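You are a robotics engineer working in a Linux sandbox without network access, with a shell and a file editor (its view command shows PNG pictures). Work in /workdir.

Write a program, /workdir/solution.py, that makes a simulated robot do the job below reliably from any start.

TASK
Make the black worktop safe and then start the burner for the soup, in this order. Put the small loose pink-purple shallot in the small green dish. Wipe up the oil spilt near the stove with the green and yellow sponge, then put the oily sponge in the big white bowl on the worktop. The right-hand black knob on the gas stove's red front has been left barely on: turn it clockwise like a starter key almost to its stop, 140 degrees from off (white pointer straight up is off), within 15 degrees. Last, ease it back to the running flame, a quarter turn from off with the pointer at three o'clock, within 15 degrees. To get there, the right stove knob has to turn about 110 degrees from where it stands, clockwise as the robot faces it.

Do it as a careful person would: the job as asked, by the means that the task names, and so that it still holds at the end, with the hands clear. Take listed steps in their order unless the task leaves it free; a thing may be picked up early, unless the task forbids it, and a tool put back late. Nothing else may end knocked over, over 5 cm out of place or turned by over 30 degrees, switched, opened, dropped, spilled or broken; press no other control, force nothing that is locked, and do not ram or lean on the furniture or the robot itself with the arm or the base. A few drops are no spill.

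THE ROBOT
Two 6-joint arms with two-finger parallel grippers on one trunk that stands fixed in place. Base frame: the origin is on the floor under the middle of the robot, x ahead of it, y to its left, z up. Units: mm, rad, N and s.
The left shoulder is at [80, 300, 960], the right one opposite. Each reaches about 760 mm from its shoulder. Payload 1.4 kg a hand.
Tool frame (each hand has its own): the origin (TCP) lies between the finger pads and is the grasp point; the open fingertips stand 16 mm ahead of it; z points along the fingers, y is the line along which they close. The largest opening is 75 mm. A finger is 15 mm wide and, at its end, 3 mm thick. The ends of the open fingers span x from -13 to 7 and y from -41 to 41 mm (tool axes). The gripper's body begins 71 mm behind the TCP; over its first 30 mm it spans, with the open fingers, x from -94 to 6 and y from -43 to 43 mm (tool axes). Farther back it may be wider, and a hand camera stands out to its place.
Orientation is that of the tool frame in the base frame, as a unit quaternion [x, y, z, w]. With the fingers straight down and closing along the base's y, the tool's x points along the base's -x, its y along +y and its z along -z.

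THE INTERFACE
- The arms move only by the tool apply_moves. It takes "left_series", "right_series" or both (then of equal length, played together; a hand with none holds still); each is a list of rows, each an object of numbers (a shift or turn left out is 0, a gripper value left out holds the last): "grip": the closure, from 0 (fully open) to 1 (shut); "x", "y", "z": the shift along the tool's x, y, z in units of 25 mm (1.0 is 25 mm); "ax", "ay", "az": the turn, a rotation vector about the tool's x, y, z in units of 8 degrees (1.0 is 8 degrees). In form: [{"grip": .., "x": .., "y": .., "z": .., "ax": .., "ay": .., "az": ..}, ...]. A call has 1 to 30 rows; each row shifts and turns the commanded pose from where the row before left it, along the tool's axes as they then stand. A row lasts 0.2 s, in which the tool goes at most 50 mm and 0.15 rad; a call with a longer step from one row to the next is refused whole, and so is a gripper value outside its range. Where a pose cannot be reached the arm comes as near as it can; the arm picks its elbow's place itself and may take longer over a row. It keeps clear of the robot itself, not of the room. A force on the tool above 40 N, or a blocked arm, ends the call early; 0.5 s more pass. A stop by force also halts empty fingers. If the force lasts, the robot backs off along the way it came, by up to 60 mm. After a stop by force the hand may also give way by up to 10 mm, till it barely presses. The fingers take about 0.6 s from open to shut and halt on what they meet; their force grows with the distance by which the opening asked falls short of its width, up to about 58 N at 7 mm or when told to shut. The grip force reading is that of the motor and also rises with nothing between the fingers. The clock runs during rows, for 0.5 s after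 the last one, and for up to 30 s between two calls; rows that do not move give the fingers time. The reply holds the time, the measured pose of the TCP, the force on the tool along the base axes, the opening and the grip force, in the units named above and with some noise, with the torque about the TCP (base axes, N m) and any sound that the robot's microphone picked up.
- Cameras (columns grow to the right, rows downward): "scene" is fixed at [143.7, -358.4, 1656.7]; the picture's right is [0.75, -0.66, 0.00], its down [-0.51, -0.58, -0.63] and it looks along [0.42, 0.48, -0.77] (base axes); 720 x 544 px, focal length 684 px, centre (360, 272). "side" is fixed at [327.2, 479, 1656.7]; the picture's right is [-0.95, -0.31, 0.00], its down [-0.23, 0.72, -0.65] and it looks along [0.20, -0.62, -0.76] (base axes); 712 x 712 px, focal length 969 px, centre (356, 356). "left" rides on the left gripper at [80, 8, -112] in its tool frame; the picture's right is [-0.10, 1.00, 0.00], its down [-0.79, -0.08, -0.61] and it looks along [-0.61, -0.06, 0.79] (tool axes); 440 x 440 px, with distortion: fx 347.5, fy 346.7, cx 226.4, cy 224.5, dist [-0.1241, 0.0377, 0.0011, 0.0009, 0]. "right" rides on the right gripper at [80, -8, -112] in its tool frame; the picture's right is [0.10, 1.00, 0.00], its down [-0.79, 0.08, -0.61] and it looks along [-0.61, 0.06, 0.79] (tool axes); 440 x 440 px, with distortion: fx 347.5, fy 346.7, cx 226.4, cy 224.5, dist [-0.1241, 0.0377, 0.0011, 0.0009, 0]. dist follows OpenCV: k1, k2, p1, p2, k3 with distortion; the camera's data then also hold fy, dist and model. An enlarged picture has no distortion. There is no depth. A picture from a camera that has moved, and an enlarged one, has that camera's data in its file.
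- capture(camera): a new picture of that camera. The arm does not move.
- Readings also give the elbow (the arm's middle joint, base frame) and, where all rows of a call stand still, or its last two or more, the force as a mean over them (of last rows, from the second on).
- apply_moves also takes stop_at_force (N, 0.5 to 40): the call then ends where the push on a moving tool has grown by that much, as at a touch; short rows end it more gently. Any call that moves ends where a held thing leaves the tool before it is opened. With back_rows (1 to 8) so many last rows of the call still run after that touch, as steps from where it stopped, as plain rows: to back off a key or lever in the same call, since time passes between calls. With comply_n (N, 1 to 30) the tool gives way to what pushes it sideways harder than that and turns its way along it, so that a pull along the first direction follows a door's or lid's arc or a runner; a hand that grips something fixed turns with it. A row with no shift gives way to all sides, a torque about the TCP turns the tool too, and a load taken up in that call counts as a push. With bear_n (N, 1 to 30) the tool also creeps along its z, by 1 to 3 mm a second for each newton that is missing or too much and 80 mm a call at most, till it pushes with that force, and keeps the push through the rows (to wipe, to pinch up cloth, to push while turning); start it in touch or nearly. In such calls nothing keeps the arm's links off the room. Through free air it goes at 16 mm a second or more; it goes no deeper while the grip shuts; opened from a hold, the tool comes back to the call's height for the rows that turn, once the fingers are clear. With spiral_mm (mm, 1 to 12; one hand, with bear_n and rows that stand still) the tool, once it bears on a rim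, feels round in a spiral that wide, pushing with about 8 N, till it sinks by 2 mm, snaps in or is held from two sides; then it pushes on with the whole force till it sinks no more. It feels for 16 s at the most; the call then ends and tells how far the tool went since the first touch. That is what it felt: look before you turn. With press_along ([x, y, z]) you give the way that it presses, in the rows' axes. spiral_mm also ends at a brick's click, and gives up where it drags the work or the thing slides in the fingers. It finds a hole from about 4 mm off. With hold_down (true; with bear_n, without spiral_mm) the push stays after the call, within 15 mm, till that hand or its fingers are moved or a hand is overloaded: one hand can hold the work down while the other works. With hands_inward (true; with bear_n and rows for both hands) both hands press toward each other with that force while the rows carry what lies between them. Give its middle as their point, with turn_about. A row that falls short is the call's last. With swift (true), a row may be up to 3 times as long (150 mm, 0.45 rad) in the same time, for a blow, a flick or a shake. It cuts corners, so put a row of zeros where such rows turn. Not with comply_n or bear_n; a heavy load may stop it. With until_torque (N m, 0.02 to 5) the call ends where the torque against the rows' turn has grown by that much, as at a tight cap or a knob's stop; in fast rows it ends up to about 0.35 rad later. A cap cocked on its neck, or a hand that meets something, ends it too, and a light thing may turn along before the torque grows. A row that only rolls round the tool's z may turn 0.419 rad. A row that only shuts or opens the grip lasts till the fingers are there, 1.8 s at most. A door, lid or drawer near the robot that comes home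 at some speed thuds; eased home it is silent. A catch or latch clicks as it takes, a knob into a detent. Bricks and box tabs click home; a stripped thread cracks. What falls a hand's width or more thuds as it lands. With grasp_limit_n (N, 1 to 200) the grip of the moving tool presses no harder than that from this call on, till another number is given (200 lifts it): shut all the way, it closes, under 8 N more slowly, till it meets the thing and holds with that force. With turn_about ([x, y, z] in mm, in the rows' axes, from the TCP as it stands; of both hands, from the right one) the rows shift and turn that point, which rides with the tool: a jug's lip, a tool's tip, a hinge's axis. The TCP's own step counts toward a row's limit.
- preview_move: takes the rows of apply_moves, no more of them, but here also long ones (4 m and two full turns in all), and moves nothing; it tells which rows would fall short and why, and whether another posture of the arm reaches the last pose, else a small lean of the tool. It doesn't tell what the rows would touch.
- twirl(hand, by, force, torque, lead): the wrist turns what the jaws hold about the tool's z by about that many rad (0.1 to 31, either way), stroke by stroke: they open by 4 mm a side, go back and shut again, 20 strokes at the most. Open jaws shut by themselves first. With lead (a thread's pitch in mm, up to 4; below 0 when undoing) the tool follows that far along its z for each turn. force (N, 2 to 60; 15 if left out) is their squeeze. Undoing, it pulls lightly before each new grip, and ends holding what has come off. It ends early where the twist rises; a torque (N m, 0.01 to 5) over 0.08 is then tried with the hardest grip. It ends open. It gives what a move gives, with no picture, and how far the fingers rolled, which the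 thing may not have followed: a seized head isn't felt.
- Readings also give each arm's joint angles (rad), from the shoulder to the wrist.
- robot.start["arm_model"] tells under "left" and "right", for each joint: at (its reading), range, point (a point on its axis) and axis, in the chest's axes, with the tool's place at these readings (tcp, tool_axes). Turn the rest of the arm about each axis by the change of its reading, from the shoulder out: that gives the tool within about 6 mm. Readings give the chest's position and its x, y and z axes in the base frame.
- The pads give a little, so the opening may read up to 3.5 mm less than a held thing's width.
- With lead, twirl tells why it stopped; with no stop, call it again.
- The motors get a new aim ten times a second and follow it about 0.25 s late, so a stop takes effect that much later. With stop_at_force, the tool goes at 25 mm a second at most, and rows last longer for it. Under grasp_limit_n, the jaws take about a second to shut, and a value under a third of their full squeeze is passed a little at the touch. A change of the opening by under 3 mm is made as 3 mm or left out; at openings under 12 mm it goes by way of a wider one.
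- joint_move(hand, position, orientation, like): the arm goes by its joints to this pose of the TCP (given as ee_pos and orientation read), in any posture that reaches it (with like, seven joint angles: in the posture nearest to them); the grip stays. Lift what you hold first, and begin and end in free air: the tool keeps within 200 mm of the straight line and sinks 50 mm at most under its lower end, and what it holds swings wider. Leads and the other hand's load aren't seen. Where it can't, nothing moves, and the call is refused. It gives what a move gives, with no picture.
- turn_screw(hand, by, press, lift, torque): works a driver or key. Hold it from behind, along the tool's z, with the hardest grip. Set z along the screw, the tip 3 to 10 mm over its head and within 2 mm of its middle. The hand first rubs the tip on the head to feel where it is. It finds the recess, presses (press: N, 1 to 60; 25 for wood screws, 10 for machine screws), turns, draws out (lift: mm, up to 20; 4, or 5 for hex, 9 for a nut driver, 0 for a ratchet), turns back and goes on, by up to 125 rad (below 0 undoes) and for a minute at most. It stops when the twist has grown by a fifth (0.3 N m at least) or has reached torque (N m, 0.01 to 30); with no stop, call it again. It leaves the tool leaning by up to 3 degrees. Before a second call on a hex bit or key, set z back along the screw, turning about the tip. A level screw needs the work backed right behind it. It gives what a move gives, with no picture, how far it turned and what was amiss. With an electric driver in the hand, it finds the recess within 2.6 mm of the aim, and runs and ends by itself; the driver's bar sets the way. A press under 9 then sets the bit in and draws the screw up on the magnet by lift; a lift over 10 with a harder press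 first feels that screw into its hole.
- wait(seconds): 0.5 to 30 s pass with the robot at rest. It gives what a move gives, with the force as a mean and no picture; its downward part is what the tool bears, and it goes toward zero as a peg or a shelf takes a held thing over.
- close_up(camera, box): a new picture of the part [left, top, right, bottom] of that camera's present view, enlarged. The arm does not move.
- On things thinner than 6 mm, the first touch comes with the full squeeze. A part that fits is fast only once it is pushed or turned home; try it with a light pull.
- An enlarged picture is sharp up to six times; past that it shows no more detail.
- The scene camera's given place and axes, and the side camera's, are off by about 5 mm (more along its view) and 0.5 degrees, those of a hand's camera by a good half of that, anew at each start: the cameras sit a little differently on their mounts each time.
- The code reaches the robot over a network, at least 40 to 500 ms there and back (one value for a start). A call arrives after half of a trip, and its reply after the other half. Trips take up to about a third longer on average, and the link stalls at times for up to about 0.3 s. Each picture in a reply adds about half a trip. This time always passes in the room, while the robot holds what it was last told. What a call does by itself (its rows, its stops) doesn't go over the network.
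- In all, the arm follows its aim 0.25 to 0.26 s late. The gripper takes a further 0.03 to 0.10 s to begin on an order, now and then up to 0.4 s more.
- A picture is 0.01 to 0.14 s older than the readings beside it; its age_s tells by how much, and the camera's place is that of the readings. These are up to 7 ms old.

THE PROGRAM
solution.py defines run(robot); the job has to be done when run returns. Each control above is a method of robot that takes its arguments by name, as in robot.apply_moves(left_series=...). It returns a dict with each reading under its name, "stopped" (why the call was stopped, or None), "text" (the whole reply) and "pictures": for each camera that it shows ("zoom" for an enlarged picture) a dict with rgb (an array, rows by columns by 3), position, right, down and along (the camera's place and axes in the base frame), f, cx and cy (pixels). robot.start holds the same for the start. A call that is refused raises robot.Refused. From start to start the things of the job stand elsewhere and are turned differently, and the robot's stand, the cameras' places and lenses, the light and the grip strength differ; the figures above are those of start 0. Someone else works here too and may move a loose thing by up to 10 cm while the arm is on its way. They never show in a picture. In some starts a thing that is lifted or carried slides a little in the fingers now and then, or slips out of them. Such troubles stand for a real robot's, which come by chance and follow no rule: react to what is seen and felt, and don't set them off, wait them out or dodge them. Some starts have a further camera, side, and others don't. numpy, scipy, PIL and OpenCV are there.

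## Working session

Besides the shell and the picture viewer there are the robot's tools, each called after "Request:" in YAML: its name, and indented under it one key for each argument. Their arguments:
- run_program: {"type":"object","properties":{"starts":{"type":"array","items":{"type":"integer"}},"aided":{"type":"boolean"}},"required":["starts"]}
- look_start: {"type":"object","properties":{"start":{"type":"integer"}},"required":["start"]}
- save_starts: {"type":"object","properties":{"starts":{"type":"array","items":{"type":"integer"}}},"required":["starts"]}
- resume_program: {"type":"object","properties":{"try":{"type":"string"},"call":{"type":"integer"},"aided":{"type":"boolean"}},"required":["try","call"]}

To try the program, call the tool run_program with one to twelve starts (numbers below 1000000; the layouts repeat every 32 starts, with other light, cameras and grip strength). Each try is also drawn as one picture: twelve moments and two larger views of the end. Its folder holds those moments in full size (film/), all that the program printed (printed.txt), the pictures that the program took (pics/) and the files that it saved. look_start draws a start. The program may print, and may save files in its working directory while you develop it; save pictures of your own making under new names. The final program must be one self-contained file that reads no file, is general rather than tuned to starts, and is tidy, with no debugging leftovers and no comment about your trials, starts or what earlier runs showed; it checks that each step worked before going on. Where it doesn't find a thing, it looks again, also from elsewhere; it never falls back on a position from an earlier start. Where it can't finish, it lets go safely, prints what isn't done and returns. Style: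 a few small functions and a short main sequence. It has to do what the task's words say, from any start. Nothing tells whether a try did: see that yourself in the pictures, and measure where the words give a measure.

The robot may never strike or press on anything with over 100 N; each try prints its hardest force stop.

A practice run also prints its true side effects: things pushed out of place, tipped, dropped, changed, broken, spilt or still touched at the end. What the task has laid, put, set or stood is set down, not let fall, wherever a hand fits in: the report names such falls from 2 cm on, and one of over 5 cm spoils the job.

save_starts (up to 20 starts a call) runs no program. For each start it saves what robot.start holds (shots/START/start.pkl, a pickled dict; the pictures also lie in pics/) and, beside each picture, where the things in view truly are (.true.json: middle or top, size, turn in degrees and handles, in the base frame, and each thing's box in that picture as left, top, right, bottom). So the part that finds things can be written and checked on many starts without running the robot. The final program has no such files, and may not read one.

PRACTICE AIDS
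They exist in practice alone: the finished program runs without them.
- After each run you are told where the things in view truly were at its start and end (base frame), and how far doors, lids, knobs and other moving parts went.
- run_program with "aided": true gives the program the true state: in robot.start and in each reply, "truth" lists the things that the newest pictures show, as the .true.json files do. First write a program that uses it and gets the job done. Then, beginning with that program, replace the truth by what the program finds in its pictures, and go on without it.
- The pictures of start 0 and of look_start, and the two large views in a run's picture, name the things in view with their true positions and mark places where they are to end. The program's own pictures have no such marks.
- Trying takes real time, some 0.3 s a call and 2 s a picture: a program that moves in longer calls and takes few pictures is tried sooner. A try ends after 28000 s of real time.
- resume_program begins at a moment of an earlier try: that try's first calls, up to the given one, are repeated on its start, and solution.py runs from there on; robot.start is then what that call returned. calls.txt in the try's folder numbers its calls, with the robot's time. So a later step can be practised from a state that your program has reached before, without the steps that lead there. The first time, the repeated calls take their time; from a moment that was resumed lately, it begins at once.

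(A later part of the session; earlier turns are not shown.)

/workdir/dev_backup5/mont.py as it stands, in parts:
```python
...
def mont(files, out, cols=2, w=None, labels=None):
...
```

Request:
run_program:
  starts: [129,132,133,134,135,136,137,139,140,141,142,159]

```text
start 129: the program ran to its end; ended at 256 s after 121 calls; force stops 0; side effects: sponge was let fall 2 cm into its place; picture: runs/017_start129/film.png
truly, at the start (base frame, mm): shallot middle [578.0, -143.0, 833.0], turned -47.0 degrees; sauce dish middle [680.0, -200.0, 831.0], turned -90.0 degrees; sponge middle [537.0, -221.0, 836.0]; noodle bowl middle [735.0, -22.0, 862.0], turned 7.0 degrees; right stove knob middle [603.0, 190.0, 892.0], turned to 30.0 degrees (shut 0.0, open 150.0); pot holder cloth middle [545.0, 265.0, 821.0], its own corners [[501.0, 367.0, 821.0], [492.0, 167.0, 821.0], [591.0, 163.0, 822.0], [600.0, 362.0, 821.0]], 100% lying open; bag of garlic middle [553.0, -380.0, 860.0], turned -90.0 degrees; lotus seed jar middle [610.0, -462.0, 885.0], turned -71.0 degrees; hand cream tube middle [560.0, -530.0, 935.0], turned -80.0 degrees; stove rag middle [546.0, 537.0, 821.0], its own corners [[479.0, 627.0, 821.0], [514.0, 431.0, 821.0], [612.0, 447.0, 822.0], [577.0, 644.0, 821.0]], 100% lying open; rice sack middle [290.0, -410.0, 597.0], turned -90.0 degrees; fermented tofu jar middle [637.0, -536.0, 870.0], turned -90.0 degrees; candied fruit tin middle [730.0, -380.0, 895.0], turned -80.0 degrees; bag of bags middle [449.0, -441.0, 601.0], turned -90.0 degrees; lime soda can middle [550.0, -630.0, 885.0], turned -75.0 degrees; bag of rice crackers middle [731.0, -380.0, 1020.0], turned -80.0 degrees
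truly, at the end (base frame, mm): shallot middle [692.0, -201.0, 838.0], turned -103.0 degrees; sauce dish middle [680.0, -200.0, 831.0], turned -90.0 degrees; sponge middle [734.0, -26.0, 862.0]; noodle bowl middle [731.0, -25.0, 862.0], turned -1.0 degrees; right stove knob middle [603.0, 190.0, 892.0], turned to 93.0 degrees (shut 0.0, open 150.0); pot holder cloth middle [545.0, 265.0, 821.0], its own corners [[501.0, 367.0, 821.0], [492.0, 167.0, 821.0], [591.0, 163.0, 822.0], [600.0, 362.0, 821.0]], 100% lying open; bag of garlic middle [553.0, -380.0, 860.0], turned -90.0 degrees; lotus seed jar middle [610.0, -462.0, 885.0], turned -71.0 degrees; hand cream tube middle [560.0, -530.0, 935.0], turned -80.0 degrees; bag of rice crackers middle [731.0, -380.0, 1020.0], turned -80.0 degrees; stove rag middle [546.0, 537.0, 821.0], its own corners [[479.0, 627.0, 821.0], [514.0, 431.0, 821.0], [612.0, 447.0, 822.0], [577.0, 644.0, 821.0]], 100% lying open; candied fruit tin middle [730.0, -380.0, 895.0], turned -80.0 degrees; spatula middle [765.0, -190.0, 968.0], turned -90.0 degrees; spatula middle [775.0, -190.0, 975.0], turned -90.0 degrees; fermented tofu jar middle [637.0, -536.0, 870.0], turned -90.0 degrees; spatula middle [785.0, -190.0, 982.0], turned -90.0 degrees
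truly, parts that move: right stove knob turns from 0 (shut) to 150 (open) degrees: 30 at the start, 30 to 138 on the way, 93 at the end

start 132: the program ran to its end; ended at 260 s after 135 calls; force stops 0; side effects: sponge was let fall 3 cm into its place; picture: runs/017_start132/film.png
truly, at the start (base frame, mm): shallot middle [558.0, -117.0, 833.0], turned 11.0 degrees; sauce dish middle [701.0, -247.0, 831.0], turned 90.0 degrees; sponge middle [586.0, -283.0, 836.0]; noodle bowl middle [770.0, -100.0, 862.0], turned -90.0 degrees; right stove knob middle [653.0, 140.0, 892.0], turned to 30.0 degrees (shut 0.0, open 150.0); pot holder cloth middle [595.0, 215.0, 821.0], its own corners [[551.0, 317.0, 821.0], [542.0, 117.0, 821.0], [641.0, 113.0, 822.0], [650.0, 312.0, 821.0]], 100% lying open; bag of garlic middle [603.0, -430.0, 860.0], turned -90.0 degrees; stove rag middle [596.0, 487.0, 821.0], its own corners [[529.0, 577.0, 821.0], [564.0, 381.0, 821.0], [662.0, 397.0, 822.0], [627.0, 594.0, 821.0]], 100% lying open; rice sack middle [340.0, -460.0, 597.0], turned -90.0 degrees; tan hand towel middle [286.0, 593.0, 800.0], its own corners [[159.0, 619.0, 714.0], [356.0, 487.0, 713.0], [443.0, 623.0, 824.0], [244.0, 750.0, 823.0]], 64% lying open; lotus seed jar middle [660.0, -512.0, 885.0], turned -71.0 degrees; hand cream tube middle [610.0, -580.0, 935.0], turned -80.0 degrees; bag of bags middle [499.0, -491.0, 601.0], turned -90.0 degrees; left stove knob middle [653.0, 610.0, 892.0], turned to 0.0 degrees (shut 0.0, open 150.0); candied fruit tin middle [780.0, -430.0, 895.0], turned -80.0 degrees; fermented tofu jar middle [687.0, -586.0, 870.0], turned -90.0 degrees
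truly, at the end (base frame, mm): shallot middle [703.0, -238.0, 838.0], turned -19.0 degrees; sauce dish middle [701.0, -247.0, 831.0], turned 90.0 degrees; sponge middle [769.0, -100.0, 860.0]; noodle bowl middle [768.0, -100.0, 862.0], turned -92.0 degrees; right stove knob middle [653.0, 140.0, 892.0], turned to 90.5 degrees (shut 0.0, open 150.0); pot holder cloth middle [595.0, 215.0, 821.0], its own corners [[551.0, 317.0, 821.0], [542.0, 117.0, 821.0], [641.0, 113.0, 822.0], [650.0, 312.0, 821.0]], 100% lying open; bag of garlic middle [603.0, -430.0, 860.0], turned -90.0 degrees; stove rag middle [596.0, 487.0, 821.0], its own corners [[529.0, 577.0, 821.0], [564.0, 381.0, 821.0], [662.0, 397.0, 822.0], [627.0, 594.0, 821.0]], 100% lying open; lotus seed jar middle [660.0, -512.0, 885.0], turned -71.0 degrees; hand cream tube middle [610.0, -580.0, 935.0], turned -80.0 degrees; tan hand towel middle [286.0, 593.0, 800.0], its own corners [[159.0, 619.0, 714.0], [356.0, 487.0, 713.0], [443.0, 623.0, 824.0], [244.0, 750.0, 823.0]], 64% lying open; spatula middle [815.0, -240.0, 968.0], turned -90.0 degrees; spatula middle [825.0, -240.0, 975.0], turned -90.0 degrees; bag of rice crackers middle [781.0, -430.0, 1020.0], turned -80.0 degrees; rice sack middle [340.0, -460.0, 597.0], turned -90.0 degrees; candied fruit tin middle [780.0, -430.0, 895.0], turned -80.0 degrees
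truly, parts that move: right stove knob turns from 0 (shut) to 150 (open) degrees: 30 at the start, 30 to 141 on the way, 90.5 at the end; left stove knob turns from 0 (shut) to 150 (open) degrees: 0 at the start, 0 to 0 on the way, 0 at the end

start 133: the program ran to its end; ended at 233 s after 124 calls; force stops 0; side effects: none; picture: runs/017_start133/film.png
truly, at the start (base frame, mm): shallot middle [550.0, -216.0, 833.0], turned -36.0 degrees; sauce dish middle [680.0, -250.0, 831.0], turned -90.0 degrees; sponge middle [536.0, -301.0, 836.0]; noodle bowl middle [720.0, -100.0, 862.0], turned -90.0 degrees; right stove knob middle [603.0, 140.0, 892.0], turned to 30.0 degrees (shut 0.0, open 150.0); pot holder cloth middle [545.0, 215.0, 821.0], its own corners [[501.0, 317.0, 821.0], [492.0, 117.0, 821.0], [591.0, 113.0, 822.0], [600.0, 312.0, 821.0]], 100% lying open; bag of garlic middle [553.0, -430.0, 860.0], turned -90.0 degrees; stove rag middle [546.0, 487.0, 821.0], its own corners [[479.0, 577.0, 821.0], [514.0, 381.0, 821.0], [612.0, 397.0, 822.0], [577.0, 594.0, 821.0]], 100% lying open; lotus seed jar middle [610.0, -512.0, 885.0], turned -71.0 degrees; hand cream tube middle [560.0, -580.0, 935.0], turned -80.0 degrees; rice sack middle [290.0, -460.0, 597.0], turned -90.0 degrees; tan hand towel middle [236.0, 593.0, 800.0], its own corners [[109.0, 619.0, 714.0], [306.0, 487.0, 713.0], [393.0, 623.0, 824.0], [194.0, 750.0, 823.0]], 64% lying open; candied fruit tin middle [730.0, -430.0, 895.0], turned -80.0 degrees; left stove knob middle [603.0, 610.0, 892.0], turned to 0.0 degrees (shut 0.0, open 150.0); fermented tofu jar middle [637.0, -586.0, 870.0], turned -90.0 degrees; bag of bags middle [449.0, -491.0, 601.0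], turned -90.0 degrees
truly, at the end (base frame, mm): shallot middle [690.0, -243.0, 838.0], turned -35.0 degrees; sauce dish middle [680.0, -250.0, 831.0], turned -90.0 degrees; sponge middle [718.0, -98.0, 859.0]; noodle bowl middle [714.0, -98.0, 862.0], turned -81.0 degrees; right stove knob middle [603.0, 140.0, 892.0], turned to 89.9 degrees (shut 0.0, open 150.0); pot holder cloth middle [545.0, 215.0, 821.0], its own corners [[501.0, 317.0, 821.0], [492.0, 117.0, 821.0], [591.0, 113.0, 822.0], [600.0, 312.0, 821.0]], 100% lying open; bag of garlic middle [553.0, -430.0, 860.0], turned -90.0 degrees; stove rag middle [546.0, 487.0, 821.0], its own corners [[479.0, 577.0, 821.0], [514.0, 381.0, 821.0], [612.0, 397.0, 822.0], [577.0, 594.0, 821.0]], 100% lying open; lotus seed jar middle [610.0, -512.0, 885.0], turned -71.0 degrees; spatula middle [765.0, -240.0, 968.0], turned -90.0 degrees; hand cream tube middle [560.0, -580.0, 935.0], turned -80.0 degrees; spatula middle [775.0, -240.0, 975.0], turned -90.0 degrees; bag of rice crackers middle [731.0, -430.0, 1020.0], turned -80.0 degrees; spatula middle [785.0, -240.0, 982.0], turned -90.0 degrees; candied fruit tin middle [730.0, -430.0, 895.0], turned -80.0 degrees; small pot middle [795.0, 150.0, 1025.0], turned -80.0 degrees
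truly, parts that move: right stove knob turns from 0 (shut) to 150 (open) degrees: 30 at the start, 30 to 138.7 on the way, 89.9 at the end; left stove knob turns from 0 (shut) to 150 (open) degrees: 0 at the start, 0 to 0 on the way, 0 at the end

start 134: the program ran to its end; ended at 247 s after 128 calls; force stops 0; side effects: sponge was let fall 3 cm into its place; picture: runs/017_start134/film.png
truly, at the start (base frame, mm): shallot middle [601.0, -92.0, 833.0], turned 150.0 degrees; sauce dish middle [730.0, -200.0, 831.0], turned -90.0 degrees; sponge middle [585.0, -235.0, 836.0]; noodle bowl middle [770.0, -50.0, 862.0], turned -90.0 degrees; right stove knob middle [653.0, 190.0, 892.0], turned to 30.0 degrees (shut 0.0, open 150.0); pot holder cloth middle [595.0, 265.0, 821.0], its own corners [[551.0, 367.0, 821.0], [542.0, 167.0, 821.0], [641.0, 163.0, 822.0], [650.0, 362.0, 821.0]], 100% lying open; bag of garlic middle [603.0, -380.0, 860.0], turned -90.0 degrees; rice sack middle [340.0, -410.0, 597.0], turned -90.0 degrees; lotus seed jar middle [660.0, -462.0, 885.0], turned -71.0 degrees; stove rag middle [596.0, 537.0, 821.0], its own corners [[529.0, 627.0, 821.0], [564.0, 431.0, 821.0], [662.0, 447.0, 822.0], [627.0, 644.0, 821.0]], 100% lying open; hand cream tube middle [610.0, -530.0, 935.0], turned -80.0 degrees; bag of bags middle [499.0, -441.0, 601.0], turned -90.0 degrees; tan hand towel middle [286.0, 643.0, 800.0], its own corners [[159.0, 669.0, 714.0], [356.0, 537.0, 713.0], [443.0, 673.0, 824.0], [244.0, 800.0, 823.0]], 64% lying open; fermented tofu jar middle [687.0, -536.0, 870.0], turned -90.0 degrees; lime soda can middle [600.0, -630.0, 885.0], turned -75.0 degrees; candied fruit tin middle [780.0,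 -380.0, 895.0], turned -80.0 degrees
truly, at the end (base frame, mm): shallot middle [721.0, -203.0, 838.0], turned 102.0 degrees; sauce dish middle [730.0, -201.0, 831.0], turned -91.0 degrees; sponge middle [767.0, -52.0, 859.0]; noodle bowl middle [769.0, -50.0, 862.0], turned -91.0 degrees; right stove knob middle [653.0, 190.0, 892.0], turned to 93.2 degrees (shut 0.0, open 150.0); pot holder cloth middle [595.0, 265.0, 821.0], its own corners [[551.0, 367.0, 821.0], [542.0, 167.0, 821.0], [641.0, 163.0, 822.0], [650.0, 362.0, 821.0]], 100% lying open; bag of garlic middle [603.0, -380.0, 860.0], turned -90.0 degrees; lotus seed jar middle [660.0, -462.0, 885.0], turned -71.0 degrees; hand cream tube middle [610.0, -530.0, 935.0], turned -80.0 degrees; stove rag middle [596.0, 537.0, 821.0], its own corners [[529.0, 627.0, 821.0], [564.0, 431.0, 821.0], [662.0, 447.0, 822.0], [627.0, 644.0, 821.0]], 100% lying open; bag of rice crackers middle [781.0, -380.0, 1020.0], turned -80.0 degrees; rice sack middle [340.0, -410.0, 597.0], turned -90.0 degrees; candied fruit tin middle [780.0, -380.0, 895.0], turned -80.0 degrees; spatula middle [815.0, -190.0, 968.0], turned -90.0 degrees; fermented tofu jar middle [687.0, -536.0, 870.0], turned -90.0 degrees; spatula middle [825.0, -190.0, 975.0], turned -90.0 degrees
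truly, parts that move: right stove knob turns from 0 (shut) to 150 (open) degrees: 30 at the start, 30 to 134.2 on the way, 93.2 at the end

start 135: the program ran to its end; ended at 231 s after 139 calls; force stops 0; side effects: none; picture: runs/017_start135/film.png
truly, at the start (base frame, mm): shallot middle [584.0, -29.0, 833.0], turned 106.0 degrees; sauce dish middle [680.0, -150.0, 831.0], turned -90.0 degrees; sponge middle [561.0, -176.0, 836.0]; noodle bowl middle [720.0, 0.0, 862.0], turned -90.0 degrees; right stove knob middle [603.0, 240.0, 892.0], turned to 30.0 degrees (shut 0.0, open 150.0); bag of garlic middle [553.0, -330.0, 860.0], turned -90.0 degrees; pot holder cloth middle [545.0, 315.0, 821.0], its own corners [[501.0, 417.0, 821.0], [492.0, 217.0, 821.0], [591.0, 213.0, 822.0], [600.0, 412.0, 821.0]], 100% lying open; lotus seed jar middle [610.0, -412.0, 885.0], turned -71.0 degrees; hand cream tube middle [560.0, -480.0, 935.0], turned -80.0 degrees; rice sack middle [290.0, -360.0, 597.0], turned -90.0 degrees; fermented tofu jar middle [637.0, -486.0, 870.0], turned -90.0 degrees; lime soda can middle [550.0, -580.0, 885.0], turned -75.0 degrees; stove rag middle [546.0, 587.0, 821.0], its own corners [[479.0, 677.0, 821.0], [514.0, 481.0, 821.0], [612.0, 497.0, 822.0], [577.0, 694.0, 821.0]], 100% lying open; candied fruit tin middle [730.0, -330.0, 895.0], turned -80.0 degrees; bag of bags middle [449.0, -391.0, 601.0], turned -90.0 degrees; bag of rice crackers middle [731.0, -330.0, 1020.0], turned -80.0 degrees
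truly, at the end (base frame, mm): shallot middle [668.0, -153.0, 838.0], turned 96.0 degrees; sauce dish middle [680.0, -150.0, 831.0], turned -90.0 degrees; sponge middle [717.0, -2.0, 860.0]; noodle bowl middle [718.0, 1.0, 862.0], turned -87.0 degrees; right stove knob middle [603.0, 240.0, 892.0], turned to 93.4 degrees (shut 0.0, open 150.0); bag of garlic middle [553.0, -330.0, 860.0], turned -90.0 degrees; pot holder cloth middle [545.0, 315.0, 821.0], its own corners [[501.0, 417.0, 821.0], [492.0, 217.0, 821.0], [591.0, 213.0, 822.0], [600.0, 412.0, 821.0]], 100% lying open; hand cream tube middle [560.0, -480.0, 935.0], turned -80.0 degrees; lotus seed jar middle [610.0, -412.0, 885.0], turned -71.0 degrees; bag of rice crackers middle [731.0, -330.0, 1020.0], turned -80.0 degrees; fermented tofu jar middle [637.0, -486.0, 870.0], turned -90.0 degrees; candied fruit tin middle [730.0, -330.0, 895.0], turned -80.0 degrees; lime soda can middle [550.0, -580.0, 885.0], turned -75.0 degrees; spatula middle [765.0, -140.0, 968.0], turned -90.0 degrees; spatula middle [775.0, -140.0, 975.0], turned -90.0 degrees; small pot middle [795.0, 250.0, 1025.0], turned -80.0 degrees
truly, parts that move: right stove knob turns from 0 (shut) to 150 (open) degrees: 30 at the start, 30 to 138.4 on the way, 93.4 at the end

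start 136: the program ran to its end; ended at 267 s after 124 calls; force stops 0; side effects: none; picture: runs/017_start136/film.png
truly, at the start (base frame, mm): shallot middle [537.0, -157.0, 833.0], turned 136.0 degrees; sauce dish middle [680.0, -200.0, 831.0], turned -90.0 degrees; sponge middle [531.0, -258.0, 836.0]; noodle bowl middle [715.0, -34.0, 862.0], turned -1.0 degrees; right stove knob middle [603.0, 190.0, 892.0], turned to 30.0 degrees (shut 0.0, open 150.0); pot holder cloth middle [545.0, 265.0, 821.0], its own corners [[501.0, 367.0, 821.0], [492.0, 167.0, 821.0], [591.0, 163.0, 822.0], [600.0, 362.0, 821.0]], 100% lying open; bag of garlic middle [553.0, -380.0, 860.0], turned -90.0 degrees; lotus seed jar middle [610.0, -462.0, 885.0], turned -71.0 degrees; hand cream tube middle [560.0, -530.0, 935.0], turned -80.0 degrees; stove rag middle [546.0, 537.0, 821.0], its own corners [[479.0, 627.0, 821.0], [514.0, 431.0, 821.0], [612.0, 447.0, 822.0], [577.0, 644.0, 821.0]], 100% lying open; rice sack middle [290.0, -410.0, 597.0], turned -90.0 degrees; fermented tofu jar middle [637.0, -536.0, 870.0], turned -90.0 degrees; candied fruit tin middle [730.0, -380.0, 895.0], turned -80.0 degrees; bag of bags middle [449.0, -441.0, 601.0], turned -90.0 degrees; lime soda can middle [550.0, -630.0, 885.0], turned -75.0 degrees; bag of rice crackers middle [731.0, -380.0, 1020.0], turned -80.0 degrees
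truly, at the end (base frame, mm): shallot middle [672.0, -197.0, 838.0], turned 66.0 degrees; sauce dish middle [680.0, -200.0, 831.0], turned -90.0 degrees; sponge middle [712.0, -38.0, 862.0]; noodle bowl middle [707.0, -36.0, 862.0], turned 10.0 degrees; right stove knob middle [603.0, 190.0, 892.0], turned to 96.3 degrees (shut 0.0, open 150.0); pot holder cloth middle [545.0, 265.0, 821.0], its own corners [[501.0, 367.0, 821.0], [492.0, 167.0, 821.0], [591.0, 163.0, 822.0], [600.0, 362.0, 821.0]], 100% lying open; bag of garlic middle [553.0, -380.0, 860.0], turned -90.0 degrees; lotus seed jar middle [610.0, -462.0, 885.0], turned -71.0 degrees; hand cream tube middle [560.0, -530.0, 935.0], turned -80.0 degrees; stove rag middle [546.0, 537.0, 821.0], its own corners [[479.0, 627.0, 821.0], [514.0, 431.0, 821.0], [612.0, 447.0, 822.0], [577.0, 644.0, 821.0]], 100% lying open; bag of rice crackers middle [731.0, -380.0, 1020.0], turned -80.0 degrees; candied fruit tin middle [730.0, -380.0, 895.0], turned -80.0 degrees; spatula middle [765.0, -190.0, 968.0], turned -90.0 degrees; spatula middle [775.0, -190.0, 975.0], turned -90.0 degrees; fermented tofu jar middle [637.0, -536.0, 870.0], turned -90.0 degrees; spatula middle [785.0, -190.0, 982.0], turned -90.0 degrees
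truly, parts that move: right stove knob turns from 0 (shut) to 150 (open) degrees: 30 at the start, 30 to 136.8 on the way, 96.3 at the end

start 137: the program ran to its end; ended at 293 s after 190 calls; force stops 0; side effects: bench sponge was laid on the spill, not wiped over it; sponge was let fall 3 cm into its place; picture: runs/017_start137/film.png
truly, at the start (base frame, mm): shallot middle [588.0, -142.0, 833.0], turned 124.0 degrees; sauce dish middle [680.0, -250.0, 831.0], turned -90.0 degrees; sponge middle [545.0, -257.0, 836.0]; noodle bowl middle [716.0, -75.0, 862.0], turned -90.0 degrees; right stove knob middle [603.0, 140.0, 892.0], turned to 30.0 degrees (shut 0.0, open 150.0); pot holder cloth middle [545.0, 215.0, 821.0], its own corners [[501.0, 317.0, 821.0], [492.0, 117.0, 821.0], [591.0, 113.0, 822.0], [600.0, 312.0, 821.0]], 100% lying open; bag of garlic middle [553.0, -430.0, 860.0], turned -90.0 degrees; stove rag middle [546.0, 487.0, 821.0], its own corners [[479.0, 577.0, 821.0], [514.0, 381.0, 821.0], [612.0, 397.0, 822.0], [577.0, 594.0, 821.0]], 100% lying open; lotus seed jar middle [610.0, -512.0, 885.0], turned -71.0 degrees; hand cream tube middle [560.0, -580.0, 935.0], turned -80.0 degrees; rice sack middle [290.0, -460.0, 597.0], turned -90.0 degrees; tan hand towel middle [236.0, 593.0, 800.0], its own corners [[109.0, 619.0, 714.0], [306.0, 487.0, 713.0], [393.0, 623.0, 824.0], [194.0, 750.0, 823.0]], 64% lying open; candied fruit tin middle [730.0, -430.0, 895.0], turned -80.0 degrees; left stove knob middle [603.0, 610.0, 892.0], turned to 0.0 degrees (shut 0.0, open 150.0); fermented tofu jar middle [637.0, -586.0, 870.0], turned -90.0 degrees; bag of bags middle [449.0, -491.0, 601.0], turned -90.0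 degrees
truly, at the end (base frame, mm): shallot middle [672.0, -254.0, 838.0], turned 117.0 degrees; sauce dish middle [680.0, -250.0, 831.0], turned -90.0 degrees; sponge middle [742.0, -72.0, 862.0]; noodle bowl middle [739.0, -67.0, 863.0], turned -66.0 degrees; right stove knob middle [603.0, 140.0, 892.0], turned to 90.4 degrees (shut 0.0, open 150.0); pot holder cloth middle [545.0, 215.0, 821.0], its own corners [[501.0, 317.0, 821.0], [492.0, 117.0, 821.0], [591.0, 113.0, 822.0], [600.0, 312.0, 821.0]], 100% lying open; bag of garlic middle [555.0, -433.0, 860.0], turned -83.0 degrees; stove rag middle [546.0, 487.0, 821.0], its own corners [[479.0, 577.0, 821.0], [514.0, 381.0, 821.0], [612.0, 397.0, 822.0], [577.0, 594.0, 821.0]], 100% lying open; lotus seed jar middle [622.0, -509.0, 885.0], turned -89.0 degrees; spatula middle [765.0, -240.0, 968.0], turned -90.0 degrees; spatula middle [775.0, -240.0, 975.0], turned -90.0 degrees; hand cream tube middle [560.0, -580.0, 935.0], turned -80.0 degrees; bag of rice crackers middle [733.0, -428.0, 1020.0], turned -82.0 degrees; spatula middle [785.0, -240.0, 982.0], turned -90.0 degrees; candied fruit tin middle [733.0, -428.0, 895.0], turned -82.0 degrees; small pot middle [795.0, 150.0, 1025.0], turned -80.0 degrees
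truly, parts that move: right stove knob turns from 0 (shut) to 150 (open) degrees: 30 at the start, 30 to 137.5 on the way, 90.4 at the end; left stove knob turns from 0 (shut) to 150 (open) degrees: 0 at the start, 0 to 0 on the way, 0 at the end
Trying again, as the right arm was stopped: stopped in row 6 (right hand): the arm was blocked; the commanded pose is now the measured one.

start 139: the program ran to its end; ended at 244 s after 134 calls; force stops 0; side effects: none; picture: runs/017_start139/film.png
truly, at the start (base frame, mm): shallot middle [554.0, -59.0, 833.0], turned -117.0 degrees; sauce dish middle [680.0, -150.0, 831.0], turned -90.0 degrees; sponge middle [524.0, -181.0, 836.0]; noodle bowl middle [720.0, 0.0, 862.0], turned -90.0 degrees; right stove knob middle [603.0, 240.0, 892.0], turned to 30.0 degrees (shut 0.0, open 150.0); bag of garlic middle [553.0, -330.0, 860.0], turned -90.0 degrees; pot holder cloth middle [545.0, 315.0, 821.0], its own corners [[501.0, 417.0, 821.0], [492.0, 217.0, 821.0], [591.0, 213.0, 822.0], [600.0, 412.0, 821.0]], 100% lying open; lotus seed jar middle [610.0, -412.0, 885.0], turned -71.0 degrees; hand cream tube middle [560.0, -480.0, 935.0], turned -80.0 degrees; rice sack middle [290.0, -360.0, 597.0], turned -90.0 degrees; fermented tofu jar middle [637.0, -486.0, 870.0], turned -90.0 degrees; lime soda can middle [550.0, -580.0, 885.0], turned -75.0 degrees; stove rag middle [546.0, 587.0, 821.0], its own corners [[479.0, 677.0, 821.0], [514.0, 481.0, 821.0], [612.0, 497.0, 822.0], [577.0, 694.0, 821.0]], 100% lying open; bag of bags middle [449.0, -391.0, 601.0], turned -90.0 degrees; candied fruit tin middle [730.0, -330.0, 895.0], turned -80.0 degrees; bag of rice crackers middle [731.0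, -330.0, 1020.0], turned -80.0 degrees
truly, at the end (base frame, mm): shallot middle [692.0, -149.0, 838.0], turned -102.0 degrees; sauce dish middle [680.0, -150.0, 831.0], turned -90.0 degrees; sponge middle [719.0, 1.0, 860.0]; noodle bowl middle [720.0, 0.0, 862.0], turned -90.0 degrees; right stove knob middle [603.0, 240.0, 892.0], turned to 90.8 degrees (shut 0.0, open 150.0); bag of garlic middle [553.0, -330.0, 860.0], turned -90.0 degrees; pot holder cloth middle [545.0, 315.0, 821.0], its own corners [[501.0, 417.0, 821.0], [492.0, 217.0, 821.0], [591.0, 213.0, 822.0], [600.0, 412.0, 821.0]], 100% lying open; lotus seed jar middle [610.0, -412.0, 885.0], turned -71.0 degrees; hand cream tube middle [560.0, -480.0, 935.0], turned -80.0 degrees; bag of rice crackers middle [731.0, -330.0, 1020.0], turned -80.0 degrees; candied fruit tin middle [730.0, -330.0, 895.0], turned -80.0 degrees; fermented tofu jar middle [637.0, -486.0, 870.0], turned -90.0 degrees; spatula middle [765.0, -140.0, 968.0], turned -90.0 degrees; lime soda can middle [550.0, -580.0, 885.0], turned -75.0 degrees; spatula middle [775.0, -140.0, 975.0], turned -90.0 degrees; spatula middle [785.0, -140.0, 982.0], turned -90.0 degrees
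truly, parts that move: right stove knob turns from 0 (shut) to 150 (open) degrees: 30 at the start, 30 to 139.4 on the way, 90.8 at the end

start 140: the program ran to its end; ended at 259 s after 139 calls; force stops 0; side effects: sponge was let fall 4 cm into its place; picture: runs/017_start140/film.png
truly, at the start (base frame, mm): shallot middle [534.0, -98.0, 833.0], turned -49.0 degrees; sauce dish middle [680.0, -200.0, 831.0], turned -90.0 degrees; sponge middle [536.0, -234.0, 836.0]; noodle bowl middle [757.0, -19.0, 862.0], turned 84.0 degrees; right stove knob middle [603.0, 190.0, 892.0], turned to 30.0 degrees (shut 0.0, open 150.0); pot holder cloth middle [545.0, 265.0, 821.0], its own corners [[501.0, 367.0, 821.0], [492.0, 167.0, 821.0], [591.0, 163.0, 822.0], [600.0, 362.0, 821.0]], 100% lying open; bag of garlic middle [553.0, -380.0, 860.0], turned -90.0 degrees; lotus seed jar middle [610.0, -462.0, 885.0], turned -71.0 degrees; stove rag middle [546.0, 537.0, 821.0], its own corners [[479.0, 627.0, 821.0], [514.0, 431.0, 821.0], [612.0, 447.0, 822.0], [577.0, 644.0, 821.0]], 100% lying open; hand cream tube middle [560.0, -530.0, 935.0], turned -80.0 degrees; rice sack middle [290.0, -410.0, 597.0], turned -90.0 degrees; fermented tofu jar middle [637.0, -536.0, 870.0], turned -90.0 degrees; candied fruit tin middle [730.0, -380.0, 895.0], turned -80.0 degrees; bag of bags middle [449.0, -441.0, 601.0], turned -90.0 degrees; lime soda can middle [550.0, -630.0, 885.0], turned -75.0 degrees; bag of rice crackers middle [731.0, -380.0, 1020.0], turned -80.0 degrees
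truly, at the end (base frame, mm): shallot middle [689.0, -196.0, 838.0], turned -57.0 degrees; sauce dish middle [680.0, -200.0, 831.0], turned -90.0 degrees; sponge middle [748.0, -23.0, 861.0]; noodle bowl middle [753.0, -23.0, 862.0], turned 76.0 degrees; right stove knob middle [603.0, 190.0, 892.0], turned to 93.7 degrees (shut 0.0, open 150.0); pot holder cloth middle [545.0, 265.0, 821.0], its own corners [[501.0, 367.0, 821.0], [492.0, 167.0, 821.0], [591.0, 163.0, 822.0], [600.0, 362.0, 821.0]], 100% lying open; bag of garlic middle [553.0, -380.0, 860.0], turned -90.0 degrees; lotus seed jar middle [610.0, -462.0, 885.0], turned -71.0 degrees; hand cream tube middle [560.0, -530.0, 935.0], turned -80.0 degrees; stove rag middle [546.0, 537.0, 821.0], its own corners [[479.0, 627.0, 821.0], [514.0, 431.0, 821.0], [612.0, 447.0, 822.0], [577.0, 644.0, 821.0]], 100% lying open; bag of rice crackers middle [731.0, -380.0, 1020.0], turned -80.0 degrees; candied fruit tin middle [730.0, -380.0, 895.0], turned -80.0 degrees; spatula middle [765.0, -190.0, 968.0], turned -90.0 degrees; spatula middle [775.0, -190.0, 975.0], turned -90.0 degrees; spatula middle [785.0, -190.0, 982.0], turned -90.0 degrees; fermented tofu jar middle [637.0, -536.0, 870.0], turned -90.0 degrees
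truly, parts that move: right stove knob turns from 0 (shut) to 150 (open) degrees: 30 at the start, 29.9 to 135.7 on the way, 93.7 at the end

start 141: the program ran to its end; ended at 270 s after 147 calls; force stops 0; side effects: none; picture: runs/017_start141/film.png
truly, at the start (base frame, mm): shallot middle [562.0, -197.0, 833.0], turned -79.0 degrees; sauce dish middle [652.0, -270.0, 831.0], turned -12.0 degrees; sponge middle [536.0, -307.0, 836.0]; noodle bowl middle [720.0, -100.0, 862.0], turned -90.0 degrees; right stove knob middle [603.0, 140.0, 892.0], turned to 30.0 degrees (shut 0.0, open 150.0); pot holder cloth middle [545.0, 215.0, 821.0], its own corners [[501.0, 317.0, 821.0], [492.0, 117.0, 821.0], [591.0, 113.0, 822.0], [600.0, 312.0, 821.0]], 100% lying open; bag of garlic middle [553.0, -430.0, 860.0], turned -90.0 degrees; stove rag middle [546.0, 487.0, 821.0], its own corners [[479.0, 577.0, 821.0], [514.0, 381.0, 821.0], [612.0, 397.0, 822.0], [577.0, 594.0, 821.0]], 100% lying open; lotus seed jar middle [610.0, -512.0, 885.0], turned -71.0 degrees; hand cream tube middle [560.0, -580.0, 935.0], turned -80.0 degrees; rice sack middle [290.0, -460.0, 597.0], turned -90.0 degrees; tan hand towel middle [236.0, 593.0, 800.0], its own corners [[109.0, 619.0, 714.0], [306.0, 487.0, 713.0], [393.0, 623.0, 824.0], [194.0, 750.0, 823.0]], 64% lying open; candied fruit tin middle [730.0, -430.0, 895.0], turned -80.0 degrees; fermented tofu jar middle [637.0, -586.0, 870.0], turned -90.0 degrees; left stove knob middle [603.0, 610.0, 892.0], turned to 0.0 degrees (shut 0.0, open 150.0); bag of bags middle [449.0, -491.0, 601.0], turned -90.0 degrees
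truly, at the end (base frame, mm): shallot middle [662.0, -268.0, 838.0], turned -86.0 degrees; sauce dish middle [652.0, -270.0, 831.0], turned -12.0 degrees; sponge middle [723.0, -101.0, 860.0]; noodle bowl middle [717.0, -101.0, 862.0], turned -86.0 degrees; right stove knob middle [603.0, 140.0, 892.0], turned to 96.2 degrees (shut 0.0, open 150.0); pot holder cloth middle [545.0, 215.0, 821.0], its own corners [[501.0, 317.0, 821.0], [492.0, 117.0, 821.0], [591.0, 113.0, 822.0], [600.0, 312.0, 821.0]], 100% lying open; bag of garlic middle [553.0, -430.0, 860.0], turned -90.0 degrees; stove rag middle [546.0, 487.0, 821.0], its own corners [[479.0, 577.0, 821.0], [514.0, 381.0, 821.0], [612.0, 397.0, 822.0], [577.0, 594.0, 821.0]], 100% lying open; lotus seed jar middle [610.0, -512.0, 885.0], turned -71.0 degrees; spatula middle [765.0, -240.0, 968.0], turned -90.0 degrees; hand cream tube middle [560.0, -580.0, 935.0], turned -80.0 degrees; spatula middle [775.0, -240.0, 975.0], turned -90.0 degrees; bag of rice crackers middle [731.0, -430.0, 1020.0], turned -80.0 degrees; spatula middle [785.0, -240.0, 982.0], turned -90.0 degrees; candied fruit tin middle [730.0, -430.0, 895.0], turned -80.0 degrees; small pot middle [795.0, 150.0, 1025.0], turned -80.0 degrees
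truly, parts that move: right stove knob turns from 0 (shut) to 150 (open) degrees: 30 at the start, 30 to 135.7 on the way, 96.2 at the end; left stove knob turns from 0 (shut) to 150 (open) degrees: 0 at the start, 0 to 0 on the way, 0 at the end

start 142: the program ran to its end; ended at 250 s after 139 calls; force stops 0; side effects: none; picture: runs/017_start142/film.png
truly, at the start (base frame, mm): shallot middle [568.0, -147.0, 833.0], turned -138.0 degrees; sauce dish middle [680.0, -250.0, 831.0], turned -90.0 degrees; sponge middle [557.0, -239.0, 836.0]; noodle bowl middle [720.0, -100.0, 862.0], turned -90.0 degrees; right stove knob middle [603.0, 140.0, 892.0], turned to 30.0 degrees (shut 0.0, open 150.0); pot holder cloth middle [545.0, 215.0, 821.0], its own corners [[501.0, 317.0, 821.0], [492.0, 117.0, 821.0], [591.0, 113.0, 822.0], [600.0, 312.0, 821.0]], 100% lying open; bag of garlic middle [553.0, -430.0, 860.0], turned -90.0 degrees; stove rag middle [546.0, 487.0, 821.0], its own corners [[479.0, 577.0, 821.0], [514.0, 381.0, 821.0], [612.0, 397.0, 822.0], [577.0, 594.0, 821.0]], 100% lying open; lotus seed jar middle [610.0, -512.0, 885.0], turned -71.0 degrees; hand cream tube middle [560.0, -580.0, 935.0], turned -80.0 degrees; rice sack middle [290.0, -460.0, 597.0], turned -90.0 degrees; tan hand towel middle [236.0, 593.0, 800.0], its own corners [[109.0, 619.0, 714.0], [306.0, 487.0, 713.0], [393.0, 623.0, 824.0], [194.0, 750.0, 823.0]], 64% lying open; candied fruit tin middle [730.0, -430.0, 895.0], turned -80.0 degrees; fermented tofu jar middle [637.0, -586.0, 870.0], turned -90.0 degrees; bag of bags middle [449.0, -491.0, 601.0], turned -90.0 degrees; left stove knob middle [603.0, 610.0, 892.0], turned to 0.0 degrees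 (shut 0.0, open 150.0)
truly, at the end (base frame, mm): shallot middle [679.0, -259.0, 838.0], turned 172.0 degrees; sauce dish middle [680.0, -250.0, 831.0], turned -90.0 degrees; sponge middle [721.0, -99.0, 859.0]; noodle bowl middle [718.0, -101.0, 862.0], turned -94.0 degrees; right stove knob middle [603.0, 140.0, 892.0], turned to 90.8 degrees (shut 0.0, open 150.0); pot holder cloth middle [545.0, 215.0, 821.0], its own corners [[501.0, 317.0, 821.0], [492.0, 117.0, 821.0], [591.0, 113.0, 822.0], [600.0, 312.0, 821.0]], 100% lying open; bag of garlic middle [553.0, -430.0, 860.0], turned -90.0 degrees; stove rag middle [546.0, 487.0, 821.0], its own corners [[479.0, 577.0, 821.0], [514.0, 381.0, 821.0], [612.0, 397.0, 822.0], [577.0, 594.0, 821.0]], 100% lying open; lotus seed jar middle [610.0, -512.0, 885.0], turned -71.0 degrees; spatula middle [765.0, -240.0, 968.0], turned -90.0 degrees; hand cream tube middle [560.0, -580.0, 935.0], turned -80.0 degrees; spatula middle [775.0, -240.0, 975.0], turned -90.0 degrees; bag of rice crackers middle [731.0, -430.0, 1020.0], turned -80.0 degrees; spatula middle [785.0, -240.0, 982.0], turned -90.0 degrees; candied fruit tin middle [730.0, -430.0, 895.0], turned -80.0 degrees; small pot middle [795.0, 150.0, 1025.0], turned -80.0 degrees
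truly, parts that move: right stove knob turns from 0 (shut) to 150 (open) degrees: 30 at the start, 30 to 138.4 on the way, 90.8 at the end; left stove knob turns from 0 (shut) to 150 (open) degrees: 0 at the start, 0 to 0 on the way, 0 at the end

start 159: the program ran to its end; ended at 276 s after 133 calls; force stops 0; side effects: none; picture: runs/017_start159/film.png
truly, at the start (base frame, mm): shallot middle [560.0, -104.0, 833.0], turned 107.0 degrees; sauce dish middle [680.0, -200.0, 831.0], turned -90.0 degrees; sponge middle [551.0, -207.0, 836.0]; noodle bowl middle [720.0, -50.0, 862.0], turned -90.0 degrees; right stove knob middle [603.0, 190.0, 892.0], turned to 30.0 degrees (shut 0.0, open 150.0); pot holder cloth middle [545.0, 265.0, 821.0], its own corners [[501.0, 367.0, 821.0], [492.0, 167.0, 821.0], [591.0, 163.0, 822.0], [600.0, 362.0, 821.0]], 100% lying open; bag of garlic middle [553.0, -380.0, 860.0], turned -90.0 degrees; lotus seed jar middle [610.0, -462.0, 885.0], turned -71.0 degrees; hand cream tube middle [560.0, -530.0, 935.0], turned -80.0 degrees; stove rag middle [546.0, 537.0, 821.0], its own corners [[479.0, 627.0, 821.0], [514.0, 431.0, 821.0], [612.0, 447.0, 822.0], [577.0, 644.0, 821.0]], 100% lying open; rice sack middle [290.0, -410.0, 597.0], turned -90.0 degrees; fermented tofu jar middle [637.0, -536.0, 870.0], turned -90.0 degrees; candied fruit tin middle [730.0, -380.0, 895.0], turned -80.0 degrees; bag of bags middle [449.0, -441.0, 601.0], turned -90.0 degrees; lime soda can middle [550.0, -630.0, 885.0], turned -75.0 degrees; bag of rice crackers middle [731.0, -380.0, 1020.0], turned -80.0 degrees
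truly, at the end (base frame, mm): shallot middle [677.0, -203.0, 839.0], turned 93.0 degrees; sauce dish middle [680.0, -200.0, 831.0], turned -90.0 degrees; sponge middle [717.0, -51.0, 859.0]; noodle bowl middle [714.0, -52.0, 862.0], turned -81.0 degrees; right stove knob middle [603.0, 190.0, 892.0], turned to 93.5 degrees (shut 0.0, open 150.0); pot holder cloth middle [545.0, 265.0, 821.0], its own corners [[501.0, 367.0, 821.0], [492.0, 167.0, 821.0], [591.0, 163.0, 822.0], [600.0, 362.0, 821.0]], 100% lying open; bag of garlic middle [553.0, -380.0, 860.0], turned -90.0 degrees; lotus seed jar middle [610.0, -462.0, 885.0], turned -71.0 degrees; hand cream tube middle [560.0, -530.0, 935.0], turned -80.0 degrees; bag of rice crackers middle [731.0, -380.0, 1020.0], turned -80.0 degrees; stove rag middle [546.0, 537.0, 821.0], its own corners [[479.0, 627.0, 821.0], [514.0, 431.0, 821.0], [612.0, 447.0, 822.0], [577.0, 644.0, 821.0]], 100% lying open; candied fruit tin middle [730.0, -380.0, 895.0], turned -80.0 degrees; spatula middle [765.0, -190.0, 968.0], turned -90.0 degrees; spatula middle [775.0, -190.0, 975.0], turned -90.0 degrees; fermented tofu jar middle [637.0, -536.0, 870.0], turned -90.0 degrees; spatula middle [785.0, -190.0, 982.0], turned -90.0 degrees
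truly, parts that move: right stove knob turns from 0 (shut) to 150 (open) degrees: 30 at the start, 29.9 to 137.9 on the way, 93.5 at the end
```

```bash
cd /workdir && cp -r dev dev_backup6 && cp solution.py dev_backup6/solution_final_017.py && ls runs/017_start137/pics | grep png | tr '\n' ' '; echo; awk '{printf "%s:%s%s ", $1,$2,substr($4,1,1)}' runs/017_start137/calls.txt | cut -c1-1900
```

```text
000_left.png 000_right.png 000_scene.png 000_side.png 002_right.png 005_right.png 009_right.png 013_right.png 015_right.png 023_right.png 026_right.png 030_right.png 040_right.png 044_right.png 047_right.png 049_right.png 052_right.png 057_right.png 059_right.png 067_right.png 070_right.png 073_right.png 075_right.png 077_right.png 123_left.png 125_left.png 127_left.png 130_left.png 135_left.png 137_left.png 143_left.png 146_left.png 153_left.png 155_left.png 157_left.png 164_left.png 169_left.png 173_left.png 175_left.png 179_left.png 182_left.png 185_left.png 197_right.png 201_left.png 204_left.png 207_left.png 209_left.png 213_left.png 215_left.png 216_left.png 218_left.png 223_left.png 
1:5.0a 2:5.0c 3:8.2a 4:8.2c 5:10.3a 6:12.7a 7:12.8c 8:15.3a 9:16.5a 10:16.7c 11:18.6a 12:18.6c 13:21.8a 14:23.6a 15:24.9a 16:27.6a 17:28.7a 18:28.8c 19:30.7a 20:31.9a 21:31.9c 22:33.4a 23:34.6a 24:34.7c 25:36.3a 26:38.3a 27:39.7a 28:41.0a 29:44.6a 30:46.4a 31:49.0a 32:49.0c 33:53.1a 34:56.3a 35:56.4c 36:58.9a 37:59.0c 38:63.2a 39:63.3c 40:66.6a 41:66.6c 42:68.5a 43:70.9a 44:72.1a 45:72.2c 46:74.7a 47:74.8c 48:77.0a 49:82.2a 50:83.8a 51:85.3a 52:88.2a 53:88.2c 54:90.1a 55:92.3a 56:92.4c 57:94.4a 58:94.5c 59:96.4a 60:96.5c 61:98.7a 62:98.8c 63:103.9a 64:105.5a 65:106.8a 66:109.3a 67:112.8a 68:113.5a 69:114.3a 70:115.2a 71:116.2a 72:117.1a 73:118.4a 74:119.4a 75:120.5a 76:123.2a 77:124.4a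 78:125.2a 79:126.0a 80:126.7a 81:127.5a 82:128.3a 83:129.1a 84:129.9a 85:130.6a 86:131.4a 87:132.2a 88:133.0a 89:133.8a 90:134.5a 91:135.3a 92:136.1a 93:136.9a 94:137.6a 95:138.4a 96:141.0a 97:143.0a 98:144.6a 99:146.0a 100:148.7a 101:148.8c 102:152.1a 103:152.1c 104:155.0a 105:155.1c 106:157.1a 107:157.2c 108:159.3a 109:160.0a 110:160.8a 111:161.6a 112:161.7c 113:164.5a 114:164.5c 115:167.9a 116:169.1a 117:173.2a 118:174.4a 119:174.5c 120:177.4a 121:177.5c 122:180.4a 123:182.5a 124:184.5a 125:186.8a 126:190.6a 127:190.6c 128:192.8a 129:192.9c 130:194.9a 131:195.0c 132:196.9a 133:198.3a 134:199.5a 135:202.9a 136:204.2a 137:204.3c 138:206.0a 139:207.4a 140:208.8a 141:208.8c 142:210.6a 143:211.9a 144:215.1a 145:215.2c 146:217.4a 147:217.4c 148:220.6a 149:221.8a 150:221.8c 151:224.7a 152:225.9a 153:226.0c 154:228.9a 155:230.1a 156:230.2c 157:232.4a 158:234.4a 159:236.0a 160:237.4a 161:243.3a 162:245.5a 163:246.7a 164:250.7a 165:254.3a 166:254.3c 167:257.4a 168:259.6a 169:259.7c 170:261.4a 171:264.3a 172:264.4c 173:266.0a 174:267.2a 175:267.3c 176:269.7a 177:269.8c 178:271.5a 179:273.6a 180:273.7c 181:279.1a 182:279.2c 183:279.3c 184:283.8a 185:283.9c 186:285.9a 187:287.9a 188:289.3a 189:28
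```

View /workdir/runs/017_start137/film.png

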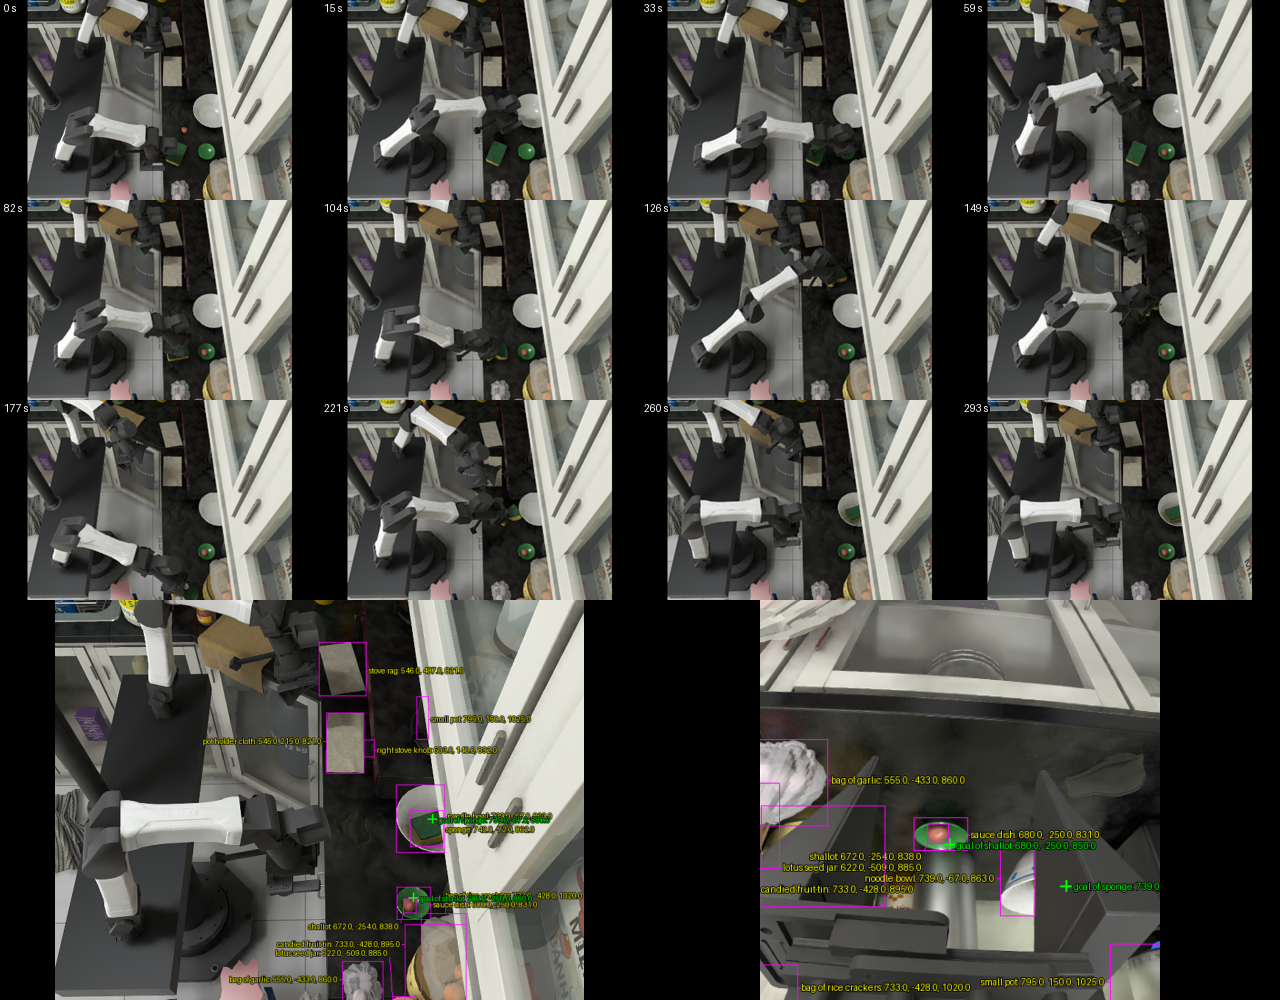

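```bash
cd /workdir && rm -f dev/m1.png; python3 - <<'E'
import sys,cv2,numpy as np
sys.path.insert(0,'dev'); from mont import mont
ids=['044_right','047_right','049_right','123_left','125_left','127_left','130_left','135_left','137_left','143_left','146_left','153_left']
ims=[np.clip(cv2.imread(f'runs/017_start137/pics/{i}.png')[:340].astype(float)*1.3,0,255).astype(np.uint8) for i in ids]
mont(ims,'dev/m1.png',4,320,ids)
E
```

```text
(no output)
```

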